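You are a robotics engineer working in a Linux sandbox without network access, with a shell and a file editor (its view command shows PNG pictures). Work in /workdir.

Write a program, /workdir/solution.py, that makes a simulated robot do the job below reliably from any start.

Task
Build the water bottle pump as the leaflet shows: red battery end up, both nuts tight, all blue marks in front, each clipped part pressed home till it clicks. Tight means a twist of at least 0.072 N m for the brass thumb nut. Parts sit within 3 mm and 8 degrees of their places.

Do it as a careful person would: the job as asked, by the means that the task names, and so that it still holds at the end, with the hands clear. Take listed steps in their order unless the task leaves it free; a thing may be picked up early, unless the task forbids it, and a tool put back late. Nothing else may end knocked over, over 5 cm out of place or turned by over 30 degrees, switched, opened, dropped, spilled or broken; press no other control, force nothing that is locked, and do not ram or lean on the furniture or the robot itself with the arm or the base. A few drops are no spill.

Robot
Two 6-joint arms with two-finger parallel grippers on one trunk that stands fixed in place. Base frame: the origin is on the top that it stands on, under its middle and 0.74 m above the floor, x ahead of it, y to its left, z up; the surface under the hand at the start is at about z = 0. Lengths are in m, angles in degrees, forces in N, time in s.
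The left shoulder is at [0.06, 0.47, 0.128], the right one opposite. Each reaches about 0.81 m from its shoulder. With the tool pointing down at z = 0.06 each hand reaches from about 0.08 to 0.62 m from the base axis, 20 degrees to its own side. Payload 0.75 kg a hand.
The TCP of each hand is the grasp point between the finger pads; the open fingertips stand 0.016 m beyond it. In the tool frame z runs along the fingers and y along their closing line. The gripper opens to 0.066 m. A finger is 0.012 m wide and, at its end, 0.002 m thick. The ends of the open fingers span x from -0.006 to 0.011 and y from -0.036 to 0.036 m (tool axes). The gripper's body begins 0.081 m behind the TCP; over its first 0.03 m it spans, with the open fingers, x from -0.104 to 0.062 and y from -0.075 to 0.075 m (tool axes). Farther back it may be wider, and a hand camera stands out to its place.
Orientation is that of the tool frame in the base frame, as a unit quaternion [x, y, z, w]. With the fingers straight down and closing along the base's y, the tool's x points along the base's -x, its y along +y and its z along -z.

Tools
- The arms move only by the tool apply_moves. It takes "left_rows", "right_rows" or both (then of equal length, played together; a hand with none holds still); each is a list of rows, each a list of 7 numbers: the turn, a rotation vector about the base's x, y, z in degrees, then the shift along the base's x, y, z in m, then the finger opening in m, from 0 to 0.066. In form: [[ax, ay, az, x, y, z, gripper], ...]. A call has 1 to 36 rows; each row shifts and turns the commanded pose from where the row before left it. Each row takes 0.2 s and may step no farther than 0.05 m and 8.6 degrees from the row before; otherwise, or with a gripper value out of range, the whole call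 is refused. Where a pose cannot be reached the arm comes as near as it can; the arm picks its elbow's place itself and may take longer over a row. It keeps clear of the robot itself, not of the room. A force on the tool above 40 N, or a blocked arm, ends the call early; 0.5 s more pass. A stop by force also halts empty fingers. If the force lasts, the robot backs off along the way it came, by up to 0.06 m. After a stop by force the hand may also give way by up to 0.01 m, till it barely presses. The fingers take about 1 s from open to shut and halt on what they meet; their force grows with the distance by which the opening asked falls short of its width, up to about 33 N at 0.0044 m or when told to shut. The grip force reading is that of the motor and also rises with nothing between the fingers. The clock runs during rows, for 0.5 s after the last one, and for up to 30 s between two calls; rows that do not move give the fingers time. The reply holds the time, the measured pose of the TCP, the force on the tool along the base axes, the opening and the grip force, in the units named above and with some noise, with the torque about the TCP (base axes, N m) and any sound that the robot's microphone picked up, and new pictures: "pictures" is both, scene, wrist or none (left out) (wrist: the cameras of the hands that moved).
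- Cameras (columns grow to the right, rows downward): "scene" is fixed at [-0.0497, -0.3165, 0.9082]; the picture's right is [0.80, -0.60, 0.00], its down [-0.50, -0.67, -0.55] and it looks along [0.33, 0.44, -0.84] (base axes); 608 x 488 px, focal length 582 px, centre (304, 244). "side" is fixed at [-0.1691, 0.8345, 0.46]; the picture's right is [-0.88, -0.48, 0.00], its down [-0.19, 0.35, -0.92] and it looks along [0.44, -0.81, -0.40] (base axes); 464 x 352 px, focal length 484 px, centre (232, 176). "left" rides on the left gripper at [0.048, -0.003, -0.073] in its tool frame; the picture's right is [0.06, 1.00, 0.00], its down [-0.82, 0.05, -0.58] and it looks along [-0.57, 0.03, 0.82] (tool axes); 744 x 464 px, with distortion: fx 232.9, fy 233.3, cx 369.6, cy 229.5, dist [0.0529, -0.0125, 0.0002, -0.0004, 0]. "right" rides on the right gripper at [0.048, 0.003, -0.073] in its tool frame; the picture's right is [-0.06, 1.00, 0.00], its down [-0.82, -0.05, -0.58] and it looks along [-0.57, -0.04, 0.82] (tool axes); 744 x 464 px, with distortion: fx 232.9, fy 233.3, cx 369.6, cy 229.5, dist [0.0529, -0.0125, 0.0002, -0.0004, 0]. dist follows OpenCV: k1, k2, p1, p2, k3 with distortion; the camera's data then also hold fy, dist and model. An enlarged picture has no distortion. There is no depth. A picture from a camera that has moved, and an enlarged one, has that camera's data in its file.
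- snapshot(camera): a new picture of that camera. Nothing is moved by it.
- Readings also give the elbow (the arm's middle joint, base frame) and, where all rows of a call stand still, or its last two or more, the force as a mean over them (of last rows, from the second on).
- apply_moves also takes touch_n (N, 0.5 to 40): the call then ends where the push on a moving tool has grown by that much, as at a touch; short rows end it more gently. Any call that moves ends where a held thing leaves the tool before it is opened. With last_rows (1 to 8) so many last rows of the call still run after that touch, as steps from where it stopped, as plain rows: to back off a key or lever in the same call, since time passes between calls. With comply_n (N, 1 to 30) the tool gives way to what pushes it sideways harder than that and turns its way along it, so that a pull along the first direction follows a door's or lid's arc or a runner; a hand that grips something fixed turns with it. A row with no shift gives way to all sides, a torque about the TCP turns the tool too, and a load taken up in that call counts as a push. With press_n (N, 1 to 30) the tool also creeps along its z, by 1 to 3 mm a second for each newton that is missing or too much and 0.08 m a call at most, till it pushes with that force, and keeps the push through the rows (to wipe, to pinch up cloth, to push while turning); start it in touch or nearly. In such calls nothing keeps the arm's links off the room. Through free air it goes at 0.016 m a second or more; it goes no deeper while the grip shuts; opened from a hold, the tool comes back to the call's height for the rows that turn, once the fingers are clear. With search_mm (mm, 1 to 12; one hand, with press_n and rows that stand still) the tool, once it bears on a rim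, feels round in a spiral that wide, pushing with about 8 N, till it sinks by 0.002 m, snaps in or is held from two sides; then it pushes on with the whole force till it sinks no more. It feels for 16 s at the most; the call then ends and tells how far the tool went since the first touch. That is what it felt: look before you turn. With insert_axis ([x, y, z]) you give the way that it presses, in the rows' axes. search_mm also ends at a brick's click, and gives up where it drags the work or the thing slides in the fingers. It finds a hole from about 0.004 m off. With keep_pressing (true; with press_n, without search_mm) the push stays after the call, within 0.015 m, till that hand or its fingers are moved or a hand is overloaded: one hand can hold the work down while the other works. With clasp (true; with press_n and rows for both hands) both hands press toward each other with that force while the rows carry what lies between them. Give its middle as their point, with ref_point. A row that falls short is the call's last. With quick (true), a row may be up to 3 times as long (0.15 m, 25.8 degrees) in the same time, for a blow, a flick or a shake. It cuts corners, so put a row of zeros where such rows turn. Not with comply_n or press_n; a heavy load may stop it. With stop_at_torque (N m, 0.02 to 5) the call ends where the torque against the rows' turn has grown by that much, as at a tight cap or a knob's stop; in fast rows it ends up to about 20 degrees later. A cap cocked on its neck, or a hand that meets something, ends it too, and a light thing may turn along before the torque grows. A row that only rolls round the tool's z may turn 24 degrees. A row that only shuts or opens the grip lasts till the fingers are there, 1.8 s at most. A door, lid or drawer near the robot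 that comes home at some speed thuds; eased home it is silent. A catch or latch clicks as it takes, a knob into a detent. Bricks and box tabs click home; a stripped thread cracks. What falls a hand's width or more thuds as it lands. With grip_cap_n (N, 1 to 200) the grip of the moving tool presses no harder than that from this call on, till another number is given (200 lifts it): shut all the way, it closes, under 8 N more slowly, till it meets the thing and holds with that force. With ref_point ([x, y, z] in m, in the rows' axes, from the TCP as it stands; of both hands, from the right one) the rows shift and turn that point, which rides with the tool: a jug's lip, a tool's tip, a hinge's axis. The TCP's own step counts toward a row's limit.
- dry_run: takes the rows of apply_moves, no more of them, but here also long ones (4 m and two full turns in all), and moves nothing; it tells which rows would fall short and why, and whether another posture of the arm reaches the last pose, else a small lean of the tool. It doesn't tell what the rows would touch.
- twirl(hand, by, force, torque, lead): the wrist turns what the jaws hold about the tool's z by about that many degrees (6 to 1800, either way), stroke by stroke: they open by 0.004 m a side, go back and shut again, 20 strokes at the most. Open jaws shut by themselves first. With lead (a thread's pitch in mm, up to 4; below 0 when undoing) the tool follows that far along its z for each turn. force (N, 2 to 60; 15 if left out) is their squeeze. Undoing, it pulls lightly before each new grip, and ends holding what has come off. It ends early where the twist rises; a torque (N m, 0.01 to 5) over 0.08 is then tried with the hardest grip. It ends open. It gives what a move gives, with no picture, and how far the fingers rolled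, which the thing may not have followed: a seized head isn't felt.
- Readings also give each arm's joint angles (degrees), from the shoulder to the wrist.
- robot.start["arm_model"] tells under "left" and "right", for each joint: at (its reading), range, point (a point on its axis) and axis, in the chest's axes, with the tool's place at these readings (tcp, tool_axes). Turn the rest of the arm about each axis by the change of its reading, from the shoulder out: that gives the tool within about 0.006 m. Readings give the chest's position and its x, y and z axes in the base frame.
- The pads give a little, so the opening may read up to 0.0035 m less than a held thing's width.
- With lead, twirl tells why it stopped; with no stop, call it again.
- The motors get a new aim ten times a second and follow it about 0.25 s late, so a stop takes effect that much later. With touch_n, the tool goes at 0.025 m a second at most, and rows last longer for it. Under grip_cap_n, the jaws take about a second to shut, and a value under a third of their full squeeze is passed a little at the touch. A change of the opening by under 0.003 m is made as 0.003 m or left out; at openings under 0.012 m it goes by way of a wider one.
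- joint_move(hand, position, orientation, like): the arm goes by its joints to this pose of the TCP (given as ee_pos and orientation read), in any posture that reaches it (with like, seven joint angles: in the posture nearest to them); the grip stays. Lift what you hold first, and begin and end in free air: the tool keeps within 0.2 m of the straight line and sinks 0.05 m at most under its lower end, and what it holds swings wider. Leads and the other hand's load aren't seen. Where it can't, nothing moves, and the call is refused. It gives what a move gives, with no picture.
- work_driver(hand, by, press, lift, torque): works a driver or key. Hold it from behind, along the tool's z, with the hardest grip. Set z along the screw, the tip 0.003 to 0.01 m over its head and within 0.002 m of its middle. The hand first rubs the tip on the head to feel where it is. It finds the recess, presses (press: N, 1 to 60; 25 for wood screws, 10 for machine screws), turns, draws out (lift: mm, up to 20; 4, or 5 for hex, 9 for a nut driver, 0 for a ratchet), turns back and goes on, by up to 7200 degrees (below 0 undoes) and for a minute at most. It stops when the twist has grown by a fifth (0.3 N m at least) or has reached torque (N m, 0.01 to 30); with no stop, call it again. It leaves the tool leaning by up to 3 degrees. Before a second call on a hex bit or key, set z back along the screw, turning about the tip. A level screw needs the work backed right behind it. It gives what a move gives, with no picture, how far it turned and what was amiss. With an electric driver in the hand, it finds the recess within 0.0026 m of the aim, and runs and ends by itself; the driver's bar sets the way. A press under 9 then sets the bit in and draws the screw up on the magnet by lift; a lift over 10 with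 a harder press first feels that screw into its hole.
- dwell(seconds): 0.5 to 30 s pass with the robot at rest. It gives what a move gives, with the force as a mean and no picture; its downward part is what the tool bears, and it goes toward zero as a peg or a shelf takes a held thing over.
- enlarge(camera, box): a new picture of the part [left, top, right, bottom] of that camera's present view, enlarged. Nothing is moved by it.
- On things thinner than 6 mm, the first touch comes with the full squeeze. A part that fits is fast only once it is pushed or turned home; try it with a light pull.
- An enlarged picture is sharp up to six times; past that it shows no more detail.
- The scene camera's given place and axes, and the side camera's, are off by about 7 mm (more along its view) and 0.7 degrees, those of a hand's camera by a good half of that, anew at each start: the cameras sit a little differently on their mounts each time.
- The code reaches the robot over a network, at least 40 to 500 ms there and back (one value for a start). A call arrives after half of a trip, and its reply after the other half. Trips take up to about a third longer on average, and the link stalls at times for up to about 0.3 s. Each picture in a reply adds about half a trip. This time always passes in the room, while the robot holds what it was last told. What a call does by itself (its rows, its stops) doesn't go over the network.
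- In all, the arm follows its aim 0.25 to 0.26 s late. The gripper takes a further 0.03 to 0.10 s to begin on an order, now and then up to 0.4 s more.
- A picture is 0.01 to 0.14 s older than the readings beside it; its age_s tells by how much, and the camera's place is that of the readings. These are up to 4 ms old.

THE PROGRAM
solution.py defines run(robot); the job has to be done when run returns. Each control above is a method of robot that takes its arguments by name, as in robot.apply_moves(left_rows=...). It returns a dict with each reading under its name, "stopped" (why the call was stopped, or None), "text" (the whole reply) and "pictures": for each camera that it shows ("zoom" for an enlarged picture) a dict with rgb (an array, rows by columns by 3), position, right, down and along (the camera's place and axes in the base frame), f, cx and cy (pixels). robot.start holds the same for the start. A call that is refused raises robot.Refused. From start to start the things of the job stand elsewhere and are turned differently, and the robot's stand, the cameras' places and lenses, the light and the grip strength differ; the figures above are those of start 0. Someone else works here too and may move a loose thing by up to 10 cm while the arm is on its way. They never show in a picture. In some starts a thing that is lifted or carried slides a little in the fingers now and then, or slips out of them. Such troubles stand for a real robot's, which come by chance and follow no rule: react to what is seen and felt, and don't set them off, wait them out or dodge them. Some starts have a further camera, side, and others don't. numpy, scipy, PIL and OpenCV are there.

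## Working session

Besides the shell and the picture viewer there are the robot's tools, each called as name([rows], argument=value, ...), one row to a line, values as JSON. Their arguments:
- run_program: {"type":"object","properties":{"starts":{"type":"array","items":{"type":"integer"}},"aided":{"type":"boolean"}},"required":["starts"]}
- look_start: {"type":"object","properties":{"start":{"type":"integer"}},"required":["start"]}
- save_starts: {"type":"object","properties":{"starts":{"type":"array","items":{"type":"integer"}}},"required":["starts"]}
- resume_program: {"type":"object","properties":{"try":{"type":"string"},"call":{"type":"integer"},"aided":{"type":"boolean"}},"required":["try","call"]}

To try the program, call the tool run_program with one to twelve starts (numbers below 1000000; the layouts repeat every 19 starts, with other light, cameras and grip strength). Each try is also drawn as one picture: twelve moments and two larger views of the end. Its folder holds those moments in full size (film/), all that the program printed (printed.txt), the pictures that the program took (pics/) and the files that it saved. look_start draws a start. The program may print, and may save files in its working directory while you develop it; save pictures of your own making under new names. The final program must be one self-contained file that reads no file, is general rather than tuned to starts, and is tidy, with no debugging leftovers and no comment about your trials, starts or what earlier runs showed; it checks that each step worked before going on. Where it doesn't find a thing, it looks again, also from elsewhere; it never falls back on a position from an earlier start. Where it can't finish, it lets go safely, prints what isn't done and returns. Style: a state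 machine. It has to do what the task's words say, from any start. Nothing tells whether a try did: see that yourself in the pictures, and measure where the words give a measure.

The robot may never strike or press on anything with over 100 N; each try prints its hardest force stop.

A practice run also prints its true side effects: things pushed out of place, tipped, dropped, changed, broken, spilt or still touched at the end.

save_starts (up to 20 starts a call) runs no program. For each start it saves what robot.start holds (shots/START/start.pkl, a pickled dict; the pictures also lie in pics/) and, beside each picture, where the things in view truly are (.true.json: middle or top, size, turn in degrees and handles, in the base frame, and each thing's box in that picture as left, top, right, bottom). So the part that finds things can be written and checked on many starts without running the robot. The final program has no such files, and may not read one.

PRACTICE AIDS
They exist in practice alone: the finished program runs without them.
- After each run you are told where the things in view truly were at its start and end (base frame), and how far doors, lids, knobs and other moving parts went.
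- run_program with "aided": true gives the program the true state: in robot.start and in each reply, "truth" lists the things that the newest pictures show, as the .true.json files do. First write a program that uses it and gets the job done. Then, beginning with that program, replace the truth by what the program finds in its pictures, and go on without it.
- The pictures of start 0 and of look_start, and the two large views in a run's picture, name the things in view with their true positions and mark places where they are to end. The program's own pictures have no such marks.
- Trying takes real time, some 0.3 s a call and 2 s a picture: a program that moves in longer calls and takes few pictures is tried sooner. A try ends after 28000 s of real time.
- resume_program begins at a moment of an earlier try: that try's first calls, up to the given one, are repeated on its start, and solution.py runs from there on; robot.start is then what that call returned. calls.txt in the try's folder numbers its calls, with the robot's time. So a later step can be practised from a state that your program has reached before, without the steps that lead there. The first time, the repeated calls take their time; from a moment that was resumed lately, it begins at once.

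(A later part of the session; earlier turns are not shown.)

```bash
cd /workdir && cat src/e_arm.py && cat src/f_cell.py
```

```text
# ---------------------------------------------------------------------------
# Arms: calibration of joints and camera, and moves that allow for sag and friction
# ---------------------------------------------------------------------------

WIDE_OPEN = 0.066
FINGER = lofted((15.7, -2.8, 7.8, 0, 2), (0, -10.5, 11.5, 0.3, 8), (-20, -20, 18.5, 2.4, 16.5), (-48, -31, 28, 5, 26.5),
                (-78, -22, 19, 6, 26.5))
PALM = [lofted((-72, -37, 25, -80, 80), (-105, -37, 25, -80, 80)),
        lofted((-63, 38, 66, -15, 15), (-100, 20, 66, -15, 15), (-135, 0, 25, -15, 15)),
        lofted((-88, -112, -30, -28, 28), (-145, -122, -30, -28, 28)),
        lofted((-100, -42, 42, -42, 42), (-250, -42, 42, -42, 42))]


def fingers(opening):
    return [(FINGER + EY * opening / 2) * [1, side, 1] for side in (1, -1)]


@lru_cache(maxsize=None)
def hand_hulls(opening_mm):
    return Hulls(*fingers(opening_mm * MM), *PALM)


class Trouble(Exception):
    """A step did not work out."""


def carry_twist(lever):
    """The matrix that restates a twist about a point `lever` farther on."""
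    matrix = np.eye(6)
    matrix[3:, :3] = np.cross(np.eye(3), lever).T
    return matrix


def paced(length, speed):
    """Marks along a way, one for each row, that close up toward its end."""
    left, step = [0.0], min(3 * MM, 0.2 * speed)
    while left[-1] + 1.7 * step < length or left[-1] + 0.2 * speed < length:
        left.append(left[-1] + step)
        step = min(2.5 * step, 0.2 * speed)
    return length - np.array(left[::-1])


class Calibration:
    """The errors of an arm's joint zeros, of its stand and of its camera's mount."""

    DOUBT = np.r_[np.array([1, 0.6, 0.6, 3, 3, 3, 0.4, 0.4, 1.5]) * DEG, np.array([15, 15, 5]) * MM,
                  np.full(3, 0.5 * DEG), np.full(3, 5 * MM)]
    FLOOR = spread_of(0.06, 0.15)

    def __init__(self, chain, mount):
        self.chain, self.drawn_mount, self.sightings = chain, mount, []
        self.spread = np.diag(self.DOUBT ** 2)
        self.adopt(np.zeros(18))

    def adopt(self, errors):
        shoulder = shift(*self.chain.shoulder)
        self.errors, self.zeros = errors, errors[:6]
        self.stand = nudged(shoulder, errors[6:12]) @ inv(shoulder)
        self.mount = nudged(self.drawn_mount, errors[12:])

    def tool(self, q):
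        return self.stand @ self.chain.forward(q + self.zeros)

    def influence(self, q, point):
        """How the errors move a frame at `point` that rides with the camera."""
        T = self.tool(q)
        return np.hstack([carry_twist(point - T[:3, 3]) @ self.chain.jacobian(q + self.zeros),
                          carry_twist(point - self.chain.shoulder),
                          carry_twist(point - apply(T, self.mount[:3, 3])) @ np.kron(np.eye(2), T[:3, :3])])

    def doubt(self, q, point):
        J = self.influence(q, point)
        return J @ self.spread @ J.T + self.FLOOR

    def add(self, q, seen, known, spread):
        """Learn from a thing whose pose is `known` and that the camera has `seen` in its own frame."""
        self.sightings.append((q, seen, known, inv(spread + self.FLOOR)))
        for trust in (1e6, 1e6, 100, 20, 20):
            H = np.diag(self.DOUBT ** -2)
            g = -H @ self.errors
            for q, seen, known, weight in self.sightings:
                miss = twist_between(self.tool(q) @ self.mount @ seen, known)
                weight = weight / (1 + miss @ weight @ miss / trust)
                J = self.influence(q, known[:3, 3])
                H, g = H + J.T @ weight @ J, g + J.T @ weight @ miss
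            self.adopt(self.errors + np.linalg.solve(H, g))
        self.spread = inv(H)


class Arm:
    SAG = np.array([0, 2.4, 2.3, 5, 2, 0]) * DEG
    FRICTION = np.array([0.31, 0.1, 0.1, 0.2, 0.17, 0.25]) * DEG
    LOAD_FRICTION = np.array([0, 1.3, 1.4, 0, 0, 0]) * DEG
    STIFFNESS = np.array([150, 320, 300, 25, 75, 20])

    def __init__(self, robot, name):
        start = robot.start
        self.robot, self.name = robot, name
        self.chain = Chain(start["arm_model"][name], np.array(start["chest position"]))
        self.lens, self.grey, self.heard = start["pictures"][name], 0.0, ""
        self.note(start)
        self.calibration = Calibration(self.chain, inv(self.chain.forward(self.q)) @ camera_pose(self.lens))
        self.aim, self.goal, self.astray, self.opening, self.rows = self.q, self.q, True, WIDE_OPEN, []
        self.trim, self.lessons = np.zeros(6), 0
        self.part, self.hold, self.grasp = None, None, None

    def note(self, reply):
        R = Rotation.from_quat(reply[self.name + "_orientation"]).as_matrix()
        self.q = self.chain.inverse(pose(R, reply[self.name + "_ee_pos"]))
        self.width, self.force, self.torque = (np.array(reply[f"{self.name}_{key}"])[()]
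                                               for key in ("grip_width", "contact_force", "ft_torque"))
        self.reply = reply
        self.heard += reply.get("heard", "")

    @property
    def T(self):
        return self.calibration.tool(self.q)

    @property
    def camera(self):
        return self.T @ self.calibration.mount

    @property
    def hand(self):
        return Body(hand_hulls(round(self.width / MM)), self.T)

    @property
    def clicked(self):
        return "snap" in self.heard or "click" in self.heard

    @property
    def load(self):
        return Body(self.part.shape, self.T @ self.hold)

    def forearm(self, q):
        """Points along the forearm's axis."""
        points = apply(self.calibration.stand, self.chain.links(q + self.calibration.zeros)[1])
        return np.linspace(points[2], points[3], 8)

    def joints(self, T):
        """The readings at which the tool has the pose (or poses) T, and the room that the joints have there."""
        q = self.chain.inverse(inv(self.calibration.stand) @ T)
        read = q - self.calibration.zeros
        return read, np.minimum(self.chain.room(read), q[..., 2] - self.chain.crook - 6 * DEG)

    def play(self, q):
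        """The middle and the half width of the band in which the joints may rest beside their aims."""
        T, points, axes = self.chain.links(q)
        levers = (np.cross(EZ, apply(T, -0.1 * EZ) - points) * axes).sum(1)
        return self.SAG * levers + self.trim, self.FRICTION + self.LOAD_FRICTION * np.abs(levers)

    def aim_for(self, q, ways=0):
        sag, friction = self.play(q)
        return q - sag + ways * friction

    def rows_to(self, start, aim):
        step = twist_between(self.chain.forward(start), self.chain.forward(aim))
        only_rolls = (start == aim)[:5].all()
        if norm(step[:3]) > (23 if only_rolls else 8.5) * DEG or norm(step[3:]) > 0.049:
            return self.rows_to(start, (start + aim) / 2) + self.rows_to((start + aim) / 2, aim)
        return [[*(step[:3] / DEG).tolist(), *step[3:].tolist(), float(self.opening)]]

    def queue(self, aims):
        """Add a row for each of some joint aims to those that are to be played."""
        for aim in aims:
            self.rows += self.rows_to(self.aim, aim)
            self.aim = aim

    def send(self, aims, **options):
        self.queue(aims)
        rows, self.rows = self.rows, []
        for first in range(0, len(rows), 36):
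            self.note(self.robot.apply_moves(**{self.name + "_rows": rows[first:first + 36]}, **options))
            if self.reply["stopped"] or "out of reach" in self.reply["text"]:
                self.aim, self.astray = self.aim_for(self.q), True
                raise Trouble(self.reply["stopped"] or f"the {self.name} arm has fallen short")

    def take_aim(self):
        """Make the commanded pose known by commanding the present one; only in free air."""
        aim = self.aim_for(self.q)
        T = self.chain.forward(aim)
        self.note(self.robot.joint_move(hand=self.name, position=T[:3, 3].tolist(), like=self.chain.to_reading(aim),
                                        orientation=Rotation.from_matrix(T[:3, :3]).as_quat().tolist()))
        self.aim, self.astray = aim, False

    def follow(self, path, speed=0.22):
        """Go through joint readings, slowing down toward the last."""
        self.trim, self.lessons, self.goal = np.zeros(6), 0, path[-1]
        if self.astray:
            self.take_aim()
        path = np.array([self.q, *path])
        legs = np.diff(path, axis=0)
        twists = np.array([self.chain.jacobian(q + leg / 2) @ leg for q, leg in zip(path, legs)])
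        marks = np.r_[0, np.cumsum(np.maximum(norm(twists[:, 3:]), 0.32 * norm(twists[:, :3])) + 1e-9)]
        aims = []
        for mark in paced(marks[-1], speed):
            i = min(np.searchsorted(marks, mark), len(legs)) - 1
            q = path[i] + legs[i] * (mark - marks[i]) / (marks[i + 1] - marks[i])
            aims.append(self.aim_for(q, np.sign(legs[i])))
        self.send(aims + aims[-1:])

    def slide(self, move, speed=0.08, first=np.zeros(6), point=FINGERTIP, free=True):
        """Move a point of the tool by the twist `first` at once and then by `move` in a straight line."""
        T, q, aims = nudged(self.chain.forward(self.aim), first * [1, 1, 1, 0, 0, 0]), self.q, []
        aim, start = self.chain.inverse(T), apply(self.T, point) + first[3:]
        for mark in [*paced(norm(move), speed), norm(move)]:
            (sag, friction), tool = self.play(q), self.calibration.tool(q)
            J = (carry_twist(tool[:3, :3] @ point) @ self.chain.jacobian(q + self.calibration.zeros))[3:]
            steer = inv(self.chain.jacobian(aim))[:, 3:]
            wanted, across = start + mark * unit(move) - apply(tool, point), unit(J[:, 0])
            lead = np.zeros(3)
            if abs(wanted @ across) < 0.25 * MM:
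                wanted -= across * (wanted @ across)
                lead = across * (q - sag - aim)[0] / (steer[0] @ across)
            for _ in range(200):
                miss = wanted - J @ (np.clip(q, aim + steer @ lead + sag - friction, aim + steer @ lead + sag + friction) - q)
                if norm(miss) < 0.15 * MM:
                    break
                lead += 0.5 * miss
                if norm(lead) > 0.1:
                    raise Trouble(f"the {self.name} arm is at the end of its reach")
            T = shift(*lead) @ T
            aim = self.chain.inverse(T)
            q = np.clip(q, aim + sag - friction, aim + sag + friction)
            aims.append(aim)
        self.send(aims)
        if free:
            self.lessons += 1
            self.trim += (self.q - q) / min(self.lessons + 0.3, 3)

    def approach(self, goal, way, stops, point=FINGERTIP):
        """Bring the tool toward a pose along a line, correcting one of its points at each distance (mm) in `stops`."""
        for left in np.array(stops) * MM:
            miss = apply(goal, point) - left * way - apply(self.T, point)
            askew = twist_between(self.T, goal)[:3]
            askew *= self.lessons == 1 and norm(askew) > 0.7 * DEG
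            self.slide(way * (miss @ way), first=np.r_[askew, miss - way * (miss @ way)], point=point)
            trace("  approach", left / MM, (apply(self.T, point) - apply(goal, point) + left * way) / MM, twist_between(goal, self.T)[:3] / DEG, self.force)
            if self.lessons > 1 and norm(apply(goal, point) - left * way - apply(self.T, point)) > 7 * MM:
                raise Trouble(f"the {self.name} hand has met something")

    def bear_down(self, T, force):
        """Push the fingertips down with a force, at the height that they have, over their place in the pose T."""
        T = shift(z=(apply(self.T, FINGERTIP) - apply(T, FINGERTIP))[2]) @ T
        q = self.joints(T)[0]
        give = -force * (carry_twist(T[:3, :3] @ FINGERTIP) @ self.chain.jacobian(q + self.calibration.zeros))[5] / self.STIFFNESS
        self.send(list(np.linspace(self.aim, self.aim_for(q, np.tanh(give / self.play(q)[1])) + give, 4)[1:]))

    def nudge(self, move):
        """Begin the next move by drawing the fingertips a little aside; it takes the shaking of a roll to get them there."""
        J = (carry_twist(self.T[:3, :3] @ FINGERTIP) @ self.chain.jacobian(self.q + self.calibration.zeros))[3:]
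        give = (J / self.STIFFNESS * [0, 1, 1, 1, 1, 0]).T
        self.queue([self.aim + give @ np.linalg.solve(J @ give, move)])

    def relax(self):
        """Begin the next move by no longer pushing on anything."""
        self.queue([self.aim_for(self.q)])

    def roll_to(self, roll, rows=1, **options):
        self.send([np.r_[self.aim[:5], step] for step in np.linspace(self.aim[5], roll, rows + 1)[1:]], **options)

    def grip(self, opening, wait=True):
        self.opening = opening
        (self.send if wait else self.queue)([self.aim])

    def wait(self, seconds):
        self.note(self.robot.dwell(seconds=seconds))

    def view(self, points):
        """An enlarged picture of the hand's camera that just holds the points, with the fingers masked."""
        lens, local = self.lens, apply(inv(self.camera), points)
        rays = local[:, :2] / np.maximum(local[:, 2:], 0.01)
        square = np.minimum((rays ** 2).sum(1, keepdims=True), 4)
        pixels = rays * (1 + lens["dist"][0] * square + lens["dist"][1] * square ** 2) * lens["f"] + [lens["cx"], lens["cy"]]
        full = np.array(lens["rgb"].shape[1::-1])
        size = np.clip(np.ptp(pixels, axis=0), full[1] / 6, full)
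        corner = np.clip((pixels.min(0) + pixels.max(0) - size) / 2, 0, full - size)
        for _ in range(4):
            before = self.T[:3, 3]
            picture = self.robot.enlarge(camera=self.name, box=np.r_[corner, corner + size].tolist())["pictures"]["zoom"]
            self.q = self.chain.inverse(camera_pose(picture) @ inv(self.calibration.drawn_mount))
            if norm(self.T[:3, 3] - before) < 0.8 * MM:
                break
        masks = [np.vstack([ball(corner, 0.6 * MM) for corner in apply(self.T, finger)]) for finger in fingers(self.width)]
        return View(picture, self.camera, masks, self.grey)


# ---------------------------------------------------------------------------
# The work cell: what is in the way, and how the hands get about and look
# ---------------------------------------------------------------------------

FLOORS = [lofted((-9, -900, 900, -900, 900), (-300, -900, 900, -900, 900)),
          lofted((0, -155, 115, -310, 310), (-99, -155, 115, -310, 310))]
# The leaflet and the bins beside the board, with room to spare and, for a part in a corner, with less of it.
CLUTTER = [lofted((-9, 168, 400, -340, 160), (270, 316, 400, -340, 160)),
           lofted((-9, 122, 400, 187, 600), (80, 122, 400, 187, 600)),
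           lofted((-9, -170, 400, 362, 600), (48, -170, 400, 362, 600))]
CLOSE_CLUTTER = [zone + 4 * MM * (EX + EY) for zone in CLUTTER]
UNSEEN = lofted((-9, -400, 400, -600, 600), (150, -400, 400, -600, 600))
TRUNK = [lofted((0, -60, 60, -60, 60), (900, -160, 60, -160, 160)),
         *(lofted((0, -100, 135, y - 85, y + 85), (100, -100, 120, y - 70, y + 70)) for y in (-470, 470))]
FOREARM_RADIUS = 0.05
GAZE = unit(np.array([0, -0.5, 1]))


def attitudes(*tilts):
    """Tool poses that lean from straight down by each tilt, every way and with every roll."""
    return np.array([turn(EZ, way) @ turn(EX, tilt) @ turn(EZ, roll - way) @ pose(DOWN)
                     for tilt in tilts for way in range(0, 360 if tilt else 1, 30) for roll in range(0, 360, 20)])


STEEP, SHALLOW = attitudes(0, 15, 30, 45), attitudes(40, 55, 70)


class Obstacles:
    CELL = 0.016

    def __init__(self, points, zones):
        cells, self.cell_of = np.unique(np.round(points / self.CELL), axis=0, return_inverse=True)
        self.points, self.cells, self.zones = points, cells * self.CELL, zones

    def gap_to(self, thing, points, T, enough):
        """How far a thing at the pose T, with its own points, is from the obstacles; `enough` at the most."""
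        R, p = T[:3, :3], T[:3, 3]
        gap = min(enough, self.zones.distance(apply(T, points)).min())
        if gap > -3 * MM:
            near = thing.distance((self.cells - p) @ R) < gap + 0.87 * self.CELL
            if near.any():
                gap = min(gap, thing.distance((self.points[near[self.cell_of.ravel()]] - p) @ R).min())
        return gap

    def hand_gap(self, T, opening, enough=0.02):
        hand = hand_hulls(round(opening / MM))
        return self.gap_to(hand, hand.points, T, enough)

    def body_gap(self, body, enough=0.02):
        return self.gap_to(body.shape, body.shape.hull[::3], body.T, enough)

    def forearm_gap(self, arm, q):
        forearm = arm.forearm(q)
        return min(self.zones.distance(forearm).min(), norm(self.cells - forearm[:, None]).min()) - FOREARM_RADIUS

    def arm_gap(self, arm, q, enough=0.02):
        """The same for an arm at the readings q, with what it holds."""
        T = arm.calibration.tool(q)
        gap = self.hand_gap(T, max(arm.opening, arm.width), min(self.forearm_gap(arm, q), enough))
        return self.body_gap(Body(arm.part.shape, T @ arm.hold), gap) if arm.part else gap


class Cell:
    """The arms, the board with the pump's base (its pose is `frame`) and the parts.

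    `snags` are the tool poses near which something has gone wrong with the present part,
    and `doubted` the places at which a close look did not show it."""

    def __init__(self, robot):
        self.robot = robot
        self.arms = [Arm(robot, "left"), Arm(robot, "right")]
        self.parts = [Part(KINDS[name].shape, None, name, shift(0, y * MM, z * MM)) for name, y, z in STEPS]
        self.fixtures, self.frame, self.zones, self.snags, self.doubted = [], None, None, [], []

    def lay_out(self, frame):
        self.frame = frame
        self.fixtures = [Body(shape, frame) for shape in (BOARD, BASE, *HOLDERS)]
        self.fence([*CLUTTER, UNSEEN])

    def fence(self, zones):
        """Keep the hands out of some zones of the board's frame, and off the table, the board and the trunk."""
        self.zones = Hulls(*(apply(self.frame, zone) for zone in (*FLOORS, *zones)), *TRUNK)

    @property
    def base(self):
        return self.fixtures[1]

    def other(self, arm):
        return self.arms[arm is self.arms[0]]

    def bodies(self, without=()):
        """The fixtures and those parts whose places are known and that no hand holds."""
        held = [arm.part for arm in self.arms]
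        return self.fixtures + [part for part in self.parts if part.T is not None and part not in (*held, *without)]

    def obstacles(self, without=(), arm=None):
        """What the hands have to keep off; for a given arm that includes the other one."""
        points = [apply(body.T, body.shape.hull) for body in self.bodies(without)[1:]]
        if arm:
            other = self.other(arm)
            points.append(apply(other.T, other.hand.shape.points))
            points += [ball(point, FOREARM_RADIUS) for point in other.forearm(other.q)]
            if other.part and other.part not in without:
                points.append(apply(other.T @ other.hold, other.part.shape.hull))
        return Obstacles(np.vstack(points), self.zones)

    def route(self, arm, q, obstacles, flare):
        """Joint readings that lead clear of everything to q, by as low a way as there is, or None.

        The room that is kept grows away from both ends, by `flare` for each radian."""
        def leg_is_clear(a, b):
            length = np.abs(b - a) @ [0.6, 0.6, 0.45, 0.25, 0.25, 0.12]
            for t in sorted(spaced(length, 0.02), key=lambda t: abs(t - 0.5)):
                here = a + t * (b - a)
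                needed = min(0.018, *(gap - 1.5 * MM + flare * np.abs(here - end).max() for end, gap in ends))
                if obstacles.arm_gap(arm, here, needed) < needed:
                    return False
            return True

        def raised(end):
            T, above = arm.calibration.tool(end), [(0.0, end)]
            inward = unit((arm.chain.shoulder - T[:3, 3]) * [1, 1, 0])
            for height, pull in itertools.product((0.03, 0.06, 0.1, 0.15, 0.22), (0, 0.6, -0.4)):
                over, room = arm.joints(shift(*(height * (EZ + pull * inward))) @ T)
                if room > 2 * DEG:
                    above.append((height * (1 + abs(pull)), over))
            waist_out = np.eye(6)[0] * np.sign(arm.chain.shoulder[1]) * 12 * DEG
            above += [(cost + 0.12, over + waist_out) for cost, over in above[:5:4]]
            return above

        ends = [(end, obstacles.arm_gap(arm, end, 0.3 * flare + 3 * MM)) for end in (arm.q, q)]
        pairs = sorted(itertools.product(raised(arm.q), raised(q)), key=lambda pair: pair[0][0] + pair[1][0])
        checked, ends_only, by_home = {}, [], [self.home(arm)]
        for between, ((_, a), (_, b)) in itertools.product((ends_only, by_home), pairs):
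            for leg in ((arm.q, a), (b, q), *itertools.pairwise([a, *between, b])):
                key = tuple(map(id, leg))
                if key not in checked:
                    checked[key] = leg_is_clear(*leg)
                if not checked[key]:
                    break
            else:
                return [a, *between, b, q]
        return None

    def travel(self, arm, goals, must=True):
        """Take the arm to the first of some joint readings that it can get to; tell whether it got to one."""
        obstacles = self.obstacles(arm=arm)
        for flare, q in itertools.product((0.03, 0.012), itertools.islice(goals, 6)):
            if path := self.route(arm, q, obstacles, flare):
                arm.follow(path)
                return True
        if must:
            raise Trouble(f"the {arm.name} arm has no clear way")
        return False

    def home(self, arm):
        return arm.joints(pose(DOWN, (0.29, arm.chain.shoulder[1], 0.25)))[0]

    def park(self, arm):
        if not arm.part and np.abs(arm.q - self.home(arm)).max() > 8 * DEG:
            self.travel(arm, [self.home(arm)])

    def viewpoints(self, arm, target, distance, leans):
        """Tool poses and joint readings at which the hand's camera sees the target past the fingers."""
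        poses = leans.copy()
        poses[:, :3, 3] = target - leans[:, :3, :3] @ apply(arm.calibration.mount, distance * GAZE)
        q, room = arm.joints(poses)
        return poses[room > 4 * DEG], q[room > 4 * DEG]

    def calibrate(self, arm, count=12):
        """Learn the arm's errors from views of the base, each chosen to tell as much as possible."""
        calibration, known = arm.calibration, self.frame @ shift(z=0.045)
        target, tried, misses = apply(self.frame, 0.06 * EZ), [], 0
        floor, greys = apply(self.frame, level_grid((-0.14, 0.1), (-0.16, 0.16), 0.01)), []
        obstacles = self.obstacles(arm=arm)
        for attempt in range(2 * count):
            unsure = len(calibration.sightings) < 3
            choices = np.vstack([self.viewpoints(arm, target, distance, STEEP[(attempt + k) % 5::5])[1]
                                 for k, distance in enumerate((0.32, 0.36) if unsure else (0.23, 0.28, 0.35))])
            merits = [np.linalg.slogdet(calibration.doubt(q, known[:3, 3]))[1] - 0.8 * np.abs(q - arm.q).max()
                      - sum(5 * (np.abs(q - old).max() < 0.5) for old in tried) for q in choices]
            self.travel(arm, (q for q in choices[np.argsort(merits)[::-1]] if obstacles.arm_gap(arm, q) > 0.015))
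            tried.append(arm.q)
            doubt = calibration.doubt(arm.q, known[:3, 3]) + spread_of(0.7 + 0.5 * misses, 2 + 6 * misses)
            reach, seen = 1.8 * np.sqrt(np.trace(doubt[3:, 3:])), known
            for reach in [reach, 0.012] if reach > 0.015 else [reach]:
                frame = seen @ inv(known) @ self.frame
                view = arm.view(ball(apply(frame, 0.06 * EZ), 0.068 + reach))
                fit = fit_bodies([view], [Body(body.shape, frame) for body in self.fixtures], seen, doubt, reach,
                                 tries=8 if reach > 0.01 else 2, guesses=40 if reach > 0.01 else 4)
                seen, doubt = fit.T, spread_of(2, 8)
            trace("calibrate", arm.name, reach / MM, fit.score, twist_between(known, fit.T) / UNITS)
            misses = min(misses + 1, 4) if fit.score < 0.5 else 0
            if not misses:
                calibration.add(arm.q, inv(view.T) @ fit.T, known, fit.spread)
                greys.extend(view.colours(floor[view.shows(floor)]))
                if len(calibration.sightings) >= count and norm(fit.T[:3, 3] - known[:3, 3]) < 2 * MM:
                    arm.grey = np.median(greys, axis=0)
                    return
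        raise Trouble(f"the {arm.name} arm could not be calibrated")
```

```bash
cd /workdir && cat t12.py; cat lg.sh; cat dev.py | head -120; diff src_ctx8a/i_handle.py src/i_handle.py | head -80
```

```text
from dev import *
import lib,re,types
# t12.py names RUN:start...
for r in sys.argv[2:]:
    c=offline(r,cls=lib.Job);L=[l for l in open(rundir(r)+'/log.txt') if re.search(r'\] (hold|gauge) ',l)]
    for l,d in zip(L,[d for d in kept(r) if d['tag'][0] in('hold','gauge')]):
        tag,name,T=d['tag']
        if name not in sys.argv[1] or d['call']>float(os.environ.get('UPTO',9999)): continue
        tw=np.array(eval(re.findall(r'\[[^\]]*\]',l)[-1]));w=float(l.split()[-1])*MM;V=[asview(v) for v in d['views']]
        a=min(c.arms,key=lambda a:np.abs(a.grey-V[-1].grey).sum());tool=V[-1].T@inv(a.calibration.mount)
        k=[p.name for p in c.parts].index(name)
        for i,p in enumerate(c.parts): p.T=c.seat(p) if i<k else None
        c.other(a).part=None;a.q=a.joints(tool)[0];a.width=w;a.part=c.parts[k];a.grasp=Grasp(None,w,0,0);a.hold=prior=nudged(inv(tool)@T,-tw*U6);a.view=lambda p:V[-1]
        o=[];lib.trace=lambda *x:o.extend(x);c.measure_hold(a,V[:-1])
        ch=twist_between(inv(tool)@T,a.hold)/U6
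        if np.abs(ch).max()>=float(os.environ.get('MIN',0)): print(r,d['call'],tag,name,round(w/MM),'old',re.search(r'\] (0\.\d+)',l).group(1),tw[[1,3,5]],'new',o[2],round(o[3],2),o[5][[1,3,5]],'pitch',round(angle(a.hold[:3,2],-EZ)/DEG))
#!/bin/bash
# lg.sh RUN [grep -E pattern] [from call] [to call]
cd /workdir; d=$(ls -d runs/$(printf %03d ${1%%:*})_start$( [[ $1 == *:* ]] && echo ${1##*:} || echo '*'))
for x in $d; do echo "== $x"; awk -v a=${3:-0} -v b=${4:-99999} '{n=substr($1,2)+0; if ($1 !~ /^\[/ || (n>=a && n<=b)) print}' $x/log.txt | grep -E "${2:-.}" | sed -E 's/^\[([0-9]+) [0-9]+s cpu[0-9]+\]/\1/; s/, / /g' | cut -c1-${W:-170}; done
import pickle,glob,os,json,sys
import numpy as np, cv2
from PIL import Image
from lib import *
np.set_printoptions(precision=2,suppress=True,linewidth=200)
def rundir(k):
    if os.path.isdir(str(k)): return k
    if k in (None,'last'): return sorted(glob.glob('/workdir/runs/*'),key=os.path.getmtime)[-1]
    k=str(k)
    if ':' in k:
        a,b=k.split(':'); return sorted(glob.glob(f'/workdir/runs/{int(a):03d}_start{b}'))[0]
    return sorted(glob.glob(f'/workdir/runs/{int(k):03d}_*'))[0]
def load(k=None):
    d=rundir(k); out=[]
    with open(d+'/rec.pkl','rb') as f:
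        while True:
            try: out.append(pickle.load(f))
            except EOFError: break
    return out
def chains(s=None):
    s=s or pickle.load(open('/workdir/shots/1/start.pkl','rb'))
    return {h:Chain(s['arm_model'][h],np.array(s['chest position'])) for h in ('left','right')}
def rd(r,h='left'): return pose(Rotation.from_quat(r[h+'_orientation']).as_matrix(),r[h+'_ee_pos'])
def loadp(k=None):
    """records with lazily loaded pictures: p['file']"""
    d=rundir(k);R=load(k)
    import collections
    G=collections.defaultdict(dict)
    for f in glob.glob(d+'/pics/*.png'):
        n,c=os.path.basename(f)[:-4].split('_',1);G[int(n)][c]=f
    ns=iter(sorted(G))
    for n,kw,r in R:
        if r['pictures']:
            g=G[next(ns,None)]
            for c,p in r['pictures'].items(): p['file']=g.get(c)
    return R
def pic(p):
    return dict(p,rgb=np.array(Image.open(p['file']).convert('RGB')))
def draw(view,bodies,others=(),crop=True,size=460,col=(255,255,0),pad=25):
    E=visible_edges(view,bodies,others,most=3000)
    px=view.project(E[0]);px=px[view.shows(E[0])] if len(px) else px;H,W=view.clear.shape
    l,t,r,b=0,0,W,H
    if crop and len(px):
        l,r=int(max(0,px.real.min()-pad)),int(min(W,px.real.max()+pad));t,b=int(max(0,px.imag.min()-pad)),int(min(H,px.imag.max()+pad))
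    s=size/max(r-l,b-t)
    im=(255*(view.rgb[t:b,l:r]/255.)**0.7).astype(np.uint8)
    im=cv2.resize(im,None,fx=s,fy=s,interpolation=cv2.INTER_CUBIC if s>1 else cv2.INTER_AREA)
    for p in px:
        x,y=int((p.real+.5-l)*s),int((p.imag+.5-t)*s)
        if 0<=x<im.shape[1] and 0<=y<im.shape[0]: im[y:y+1+(size>500),x:x+2]=col
    return im
def tile(ims,out,cols=4):
    w=max(i.shape[1] for i in ims);rows=[ims[i:i+cols] for i in range(0,len(ims),cols)]
    hs=[max(i.shape[0] for i in r) for r in rows]
    W=np.zeros((sum(hs),w*min(cols,len(ims)),3),np.uint8);y=0
    for r,h in zip(rows,hs):
        for k,i in enumerate(r): W[y:y+i.shape[0],k*w:k*w+i.shape[1]]=i
        y+=h
    Image.fromarray(W).save(out)
def undist(p):
    p=pic(p) if p.get('rgb') is None else p
    if 'dist' not in p: return p
    K=np.array([[p['f'],0,p['cx']-.5],[0,p['fy'],p['cy']-.5],[0,0,1]]);K2=K.copy();K2[1,1]=p['f']
    return dict(p,rgb=cv2.undistort(p['rgb'],K,p['dist'],None,K2))
U6=np.array([DEG]*3+[MM]*3)
def trueframe(s): return shift(.345,.035 if int(s)%19 in(4,6,9,12,17,18) else .085,.009)
def ortho(v,T,a,b,ra,rb,res,grid=10,gam=.55):
    """plane through T's origin spanned by axes a (right), b (up); mm"""
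    x,y=np.meshgrid(np.arange(*ra,res),np.arange(rb[1],rb[0],-res))
    im=sample(v.rgb,v.project(apply(T,(x[...,None]*a+y[...,None]*b)*MM)));im=(255*(im/255.)**gam).astype(np.uint8);o=im.copy()
    for u in range(-(-ra[0]//grid)*grid,ra[1],grid):
        c=int((u-ra[0])/res);cv2.line(o,(c,0),(c,len(o)),(255,255,0));cv2.putText(im,str(u),(c-10,12),0,.38,(0,255,255))
    for u in range(-(-rb[0]//grid)*grid,rb[1],grid):
        c=int((rb[1]-u)/res);cv2.line(o,(0,c),(o.shape[1],c),(255,255,0));cv2.putText(im,str(u),(0,c-2),0,.38,(0,255,255))
    return cv2.addWeighted(im,.8,o,.2,0)
import lib
lib.trace=lambda *a:None;lib.UNITS=UNITS=U6;lib.keep=lambda *a:None
def kept(k=None):
    out=[]
    with open(rundir(k)+'/views.pkl','rb') as f:
        while True:
            try: out.append(pickle.load(f))
            except (EOFError,pickle.UnpicklingError): break
    return out
def asview(d):
    c=d['centre']+.5+.5j;v=View(dict(rgb=cv2.imdecode(d['png'],1),f=d['f'],cx=c.real,cy=c.imag),d['T'])
    v.clear=cv2.imdecode(d['clear'],0).astype(np.float32)/255;v.levels[0]*=v.clear[...,None];v.tag=d['tag'];v.grey=d.get('grey',0);return v
def describe(t):
    if t is None: return 'held'
    z = t.tool[:3, 2]; x = t.tool[:3, 0]
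    return f"{t.arm.name[0]}({t.tool[0,3]*100:.0f},{t.tool[1,3]*100:.0f} t{angle(z,-EZ)/DEG:.0f}@{np.arctan2(z[1],z[0])/DEG:.0f} x@{np.arctan2(x[1],x[0])/DEG:.0f} p{angle(t.grasp.T[:3,2],-EZ)/DEG:.0f} c{t.grasp.cost} o{(t.opening-t.grasp.width)*500:.1f})"
lib.describe=describe
class Fake:
    Refused=ValueError
def offline(r,n=None,cls=None):
    d=rundir(r);fs=sorted(glob.glob(d+'/ck_*.pkl'),key=lambda f:int(f.split('_')[-1][:-4]));f=fs[-1] if n is None else f'{d}/ck_{n}.pkl'
    n=int(f.split('_')[-1][:-4]);R=load(r);ro=Fake();D=pickle.load(open(f,'rb'))
    ro.start=D.get('reply') or R[n][2];src=open('/workdir/devhead.py').read();g=dict(vars(lib),_pk=pickle,_NOW=[0,0]);exec(src[src.index('def restore'):src.index('def guarded')],g)
    return g['restore'](cls or lib.Scout,ro,f)
def truecell(s,cls=None,seed=None):
    from tru import things
    ro=Fake();ro.start=pickle.load(open('/workdir/shots/1/start.pkl','rb'));c=(cls or lib.Job)(ro);c.lay_out(trueframe(s));c.fence(CLUTTER)
    N={'board':'circuit'}
    for t in things(s):
        n=t['name'].split()[-1];n=N.get(n,n) if 'parts' not in t['name'] else ''
        p=next((p for p in c.parts if p.name==n and p.T is None),None)
        if p:
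            tl=t.get('tilt',0);tl=tl if tl>60 else 0
            p.T=shift(*t['centre'])@turn(EZ,t['yaw']+90)@turn(EY,-tl*(-1 if n=='motor' and 'FLIP' not in os.environ else 1))@shift(*-p.shape.middle)
            if n=='spout':
                Ts=[p.T@shift(*p.shape.middle)@turn(EZ,a)@shift(*-p.shape.middle) for a in range(-25,26)]
                g=[c.zones.distance(apply(T,p.shape.hull)).min() for T in Ts];p.T=shift(z=max(0,-max(g)))@Ts[np.argmax(g)] if tl else p.T
            if 5<t.get('tilt',0)<60: p.T[2,3]=.009
    for a in c.arms:
        if seed is not None: a.calibration.adopt(np.random.default_rng([seed,s,len(a.name)]).normal(size=18)*a.calibration.DOUBT*np.r_[np.ones(6)*.8,np.ones(6)*.4,np.zeros(6)])
        a.q=c.home(a)
    return c
6a7,10
> # By their odds: how far a part may have turned (degrees) and moved (mm) in the fingers, and how far (mm) it is sought.
> SLIDES = {1.2: (3, 0.6, 3), 1.15: (0.3, 1.5, 4), 1: (8, 3, 8)}
> 
> 
70,72c74,76
<         spreads = [spread_of([askew, turned, askew / 2], [moved, 0.3, moved], arm.T[:3, :3], lever) for turned, moved in ((3, 0.6), (8, 3))]
<         fits = [fit_part([own], part.shape, arm.load.T, spread, reach * MM, [], guesses=4 * reach) for spread, reach in zip(spreads, (3, 8))]
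<         merits = np.array([1.2, 1]) * [merit(fit) for fit in fits]
---
>         fits = [fit_part([own], part.shape, arm.load.T, spread_of([askew, turned, askew / 2], [moved, 0.3, moved], arm.T[:3, :3], lever),
>                          reach * MM, [], guesses=4 * reach) for turned, moved, reach in SLIDES.values()]
>         merits = np.array([odds * merit(fit) for odds, fit in zip(SLIDES, fits)])
74c78,80
<             fits = [fit_part(views, part.shape, fit.T, spread_of(1.5, 1.2), 5 * MM, self.screens(self.other(arm), []), guesses=6) for fit in fits]
---
>             screens = self.screens(self.other(arm), [])
>             fits = [max((fit_part(views[::way], part.shape, fit.T, spread_of(1.5, 1.2), 5 * MM, screens, guesses=6) for way in (1, -1)),
>                         key=merit) for fit in fits]
118,119c124,125
<     def shove(self, part, touch, move):
<         arm = touch.arm
---
>     def shove(self, part, touch, move, T):
>         arm, start = touch.arm, part.T
122,123c128,129
<         part.T = shift(*move) @ part.T
<         arm.approach(part.T @ touch.grasp.T, unit(move), np.linspace(norm(move) / MM, 0, 2 + int(norm(move) / 0.02)))
---
>         part.T = T
>         arm.approach(shift(*move) @ start @ touch.grasp.T, unit(move), np.linspace(norm(move) / MM, 0, 2 + int(norm(move) / 0.02)))
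```

```bash
cd /workdir && ls; ls runs 2>/dev/null | tail -30
```

```text
__pycache__
aimlog.py
bundle.py
det.py
dev.py
devhead.py
ed.py
exp
go.sh
lg.sh
lib.py
mk.sh
mont.py
pics
runs
sh2.py
shots
show.py
sm.py
solution.py
src
src_ctx4
src_ctx5
src_ctx7a
src_ctx7b
src_ctx8a
src_ctx9a
start0
t1.py
t10.py
t11.py
t12.py
t2.py
t3.py
t4.py
t5.py
t6.py
t7.py
t8.py
t9.py
top.py
tru.py
v
026_start30
027_start1
028_start28
029_start28
030_start28
031_start30
032_start31
032_start32
032_start33
032_start34
032_start35
032_start36
032_start37
032_start41
032_start42
032_start44
032_start46
032_start49
033_start38
033_start39
033_start40
033_start43
033_start45
033_start47
033_start48
033_start50
033_start54
033_start56
033_start60
033_start63
```

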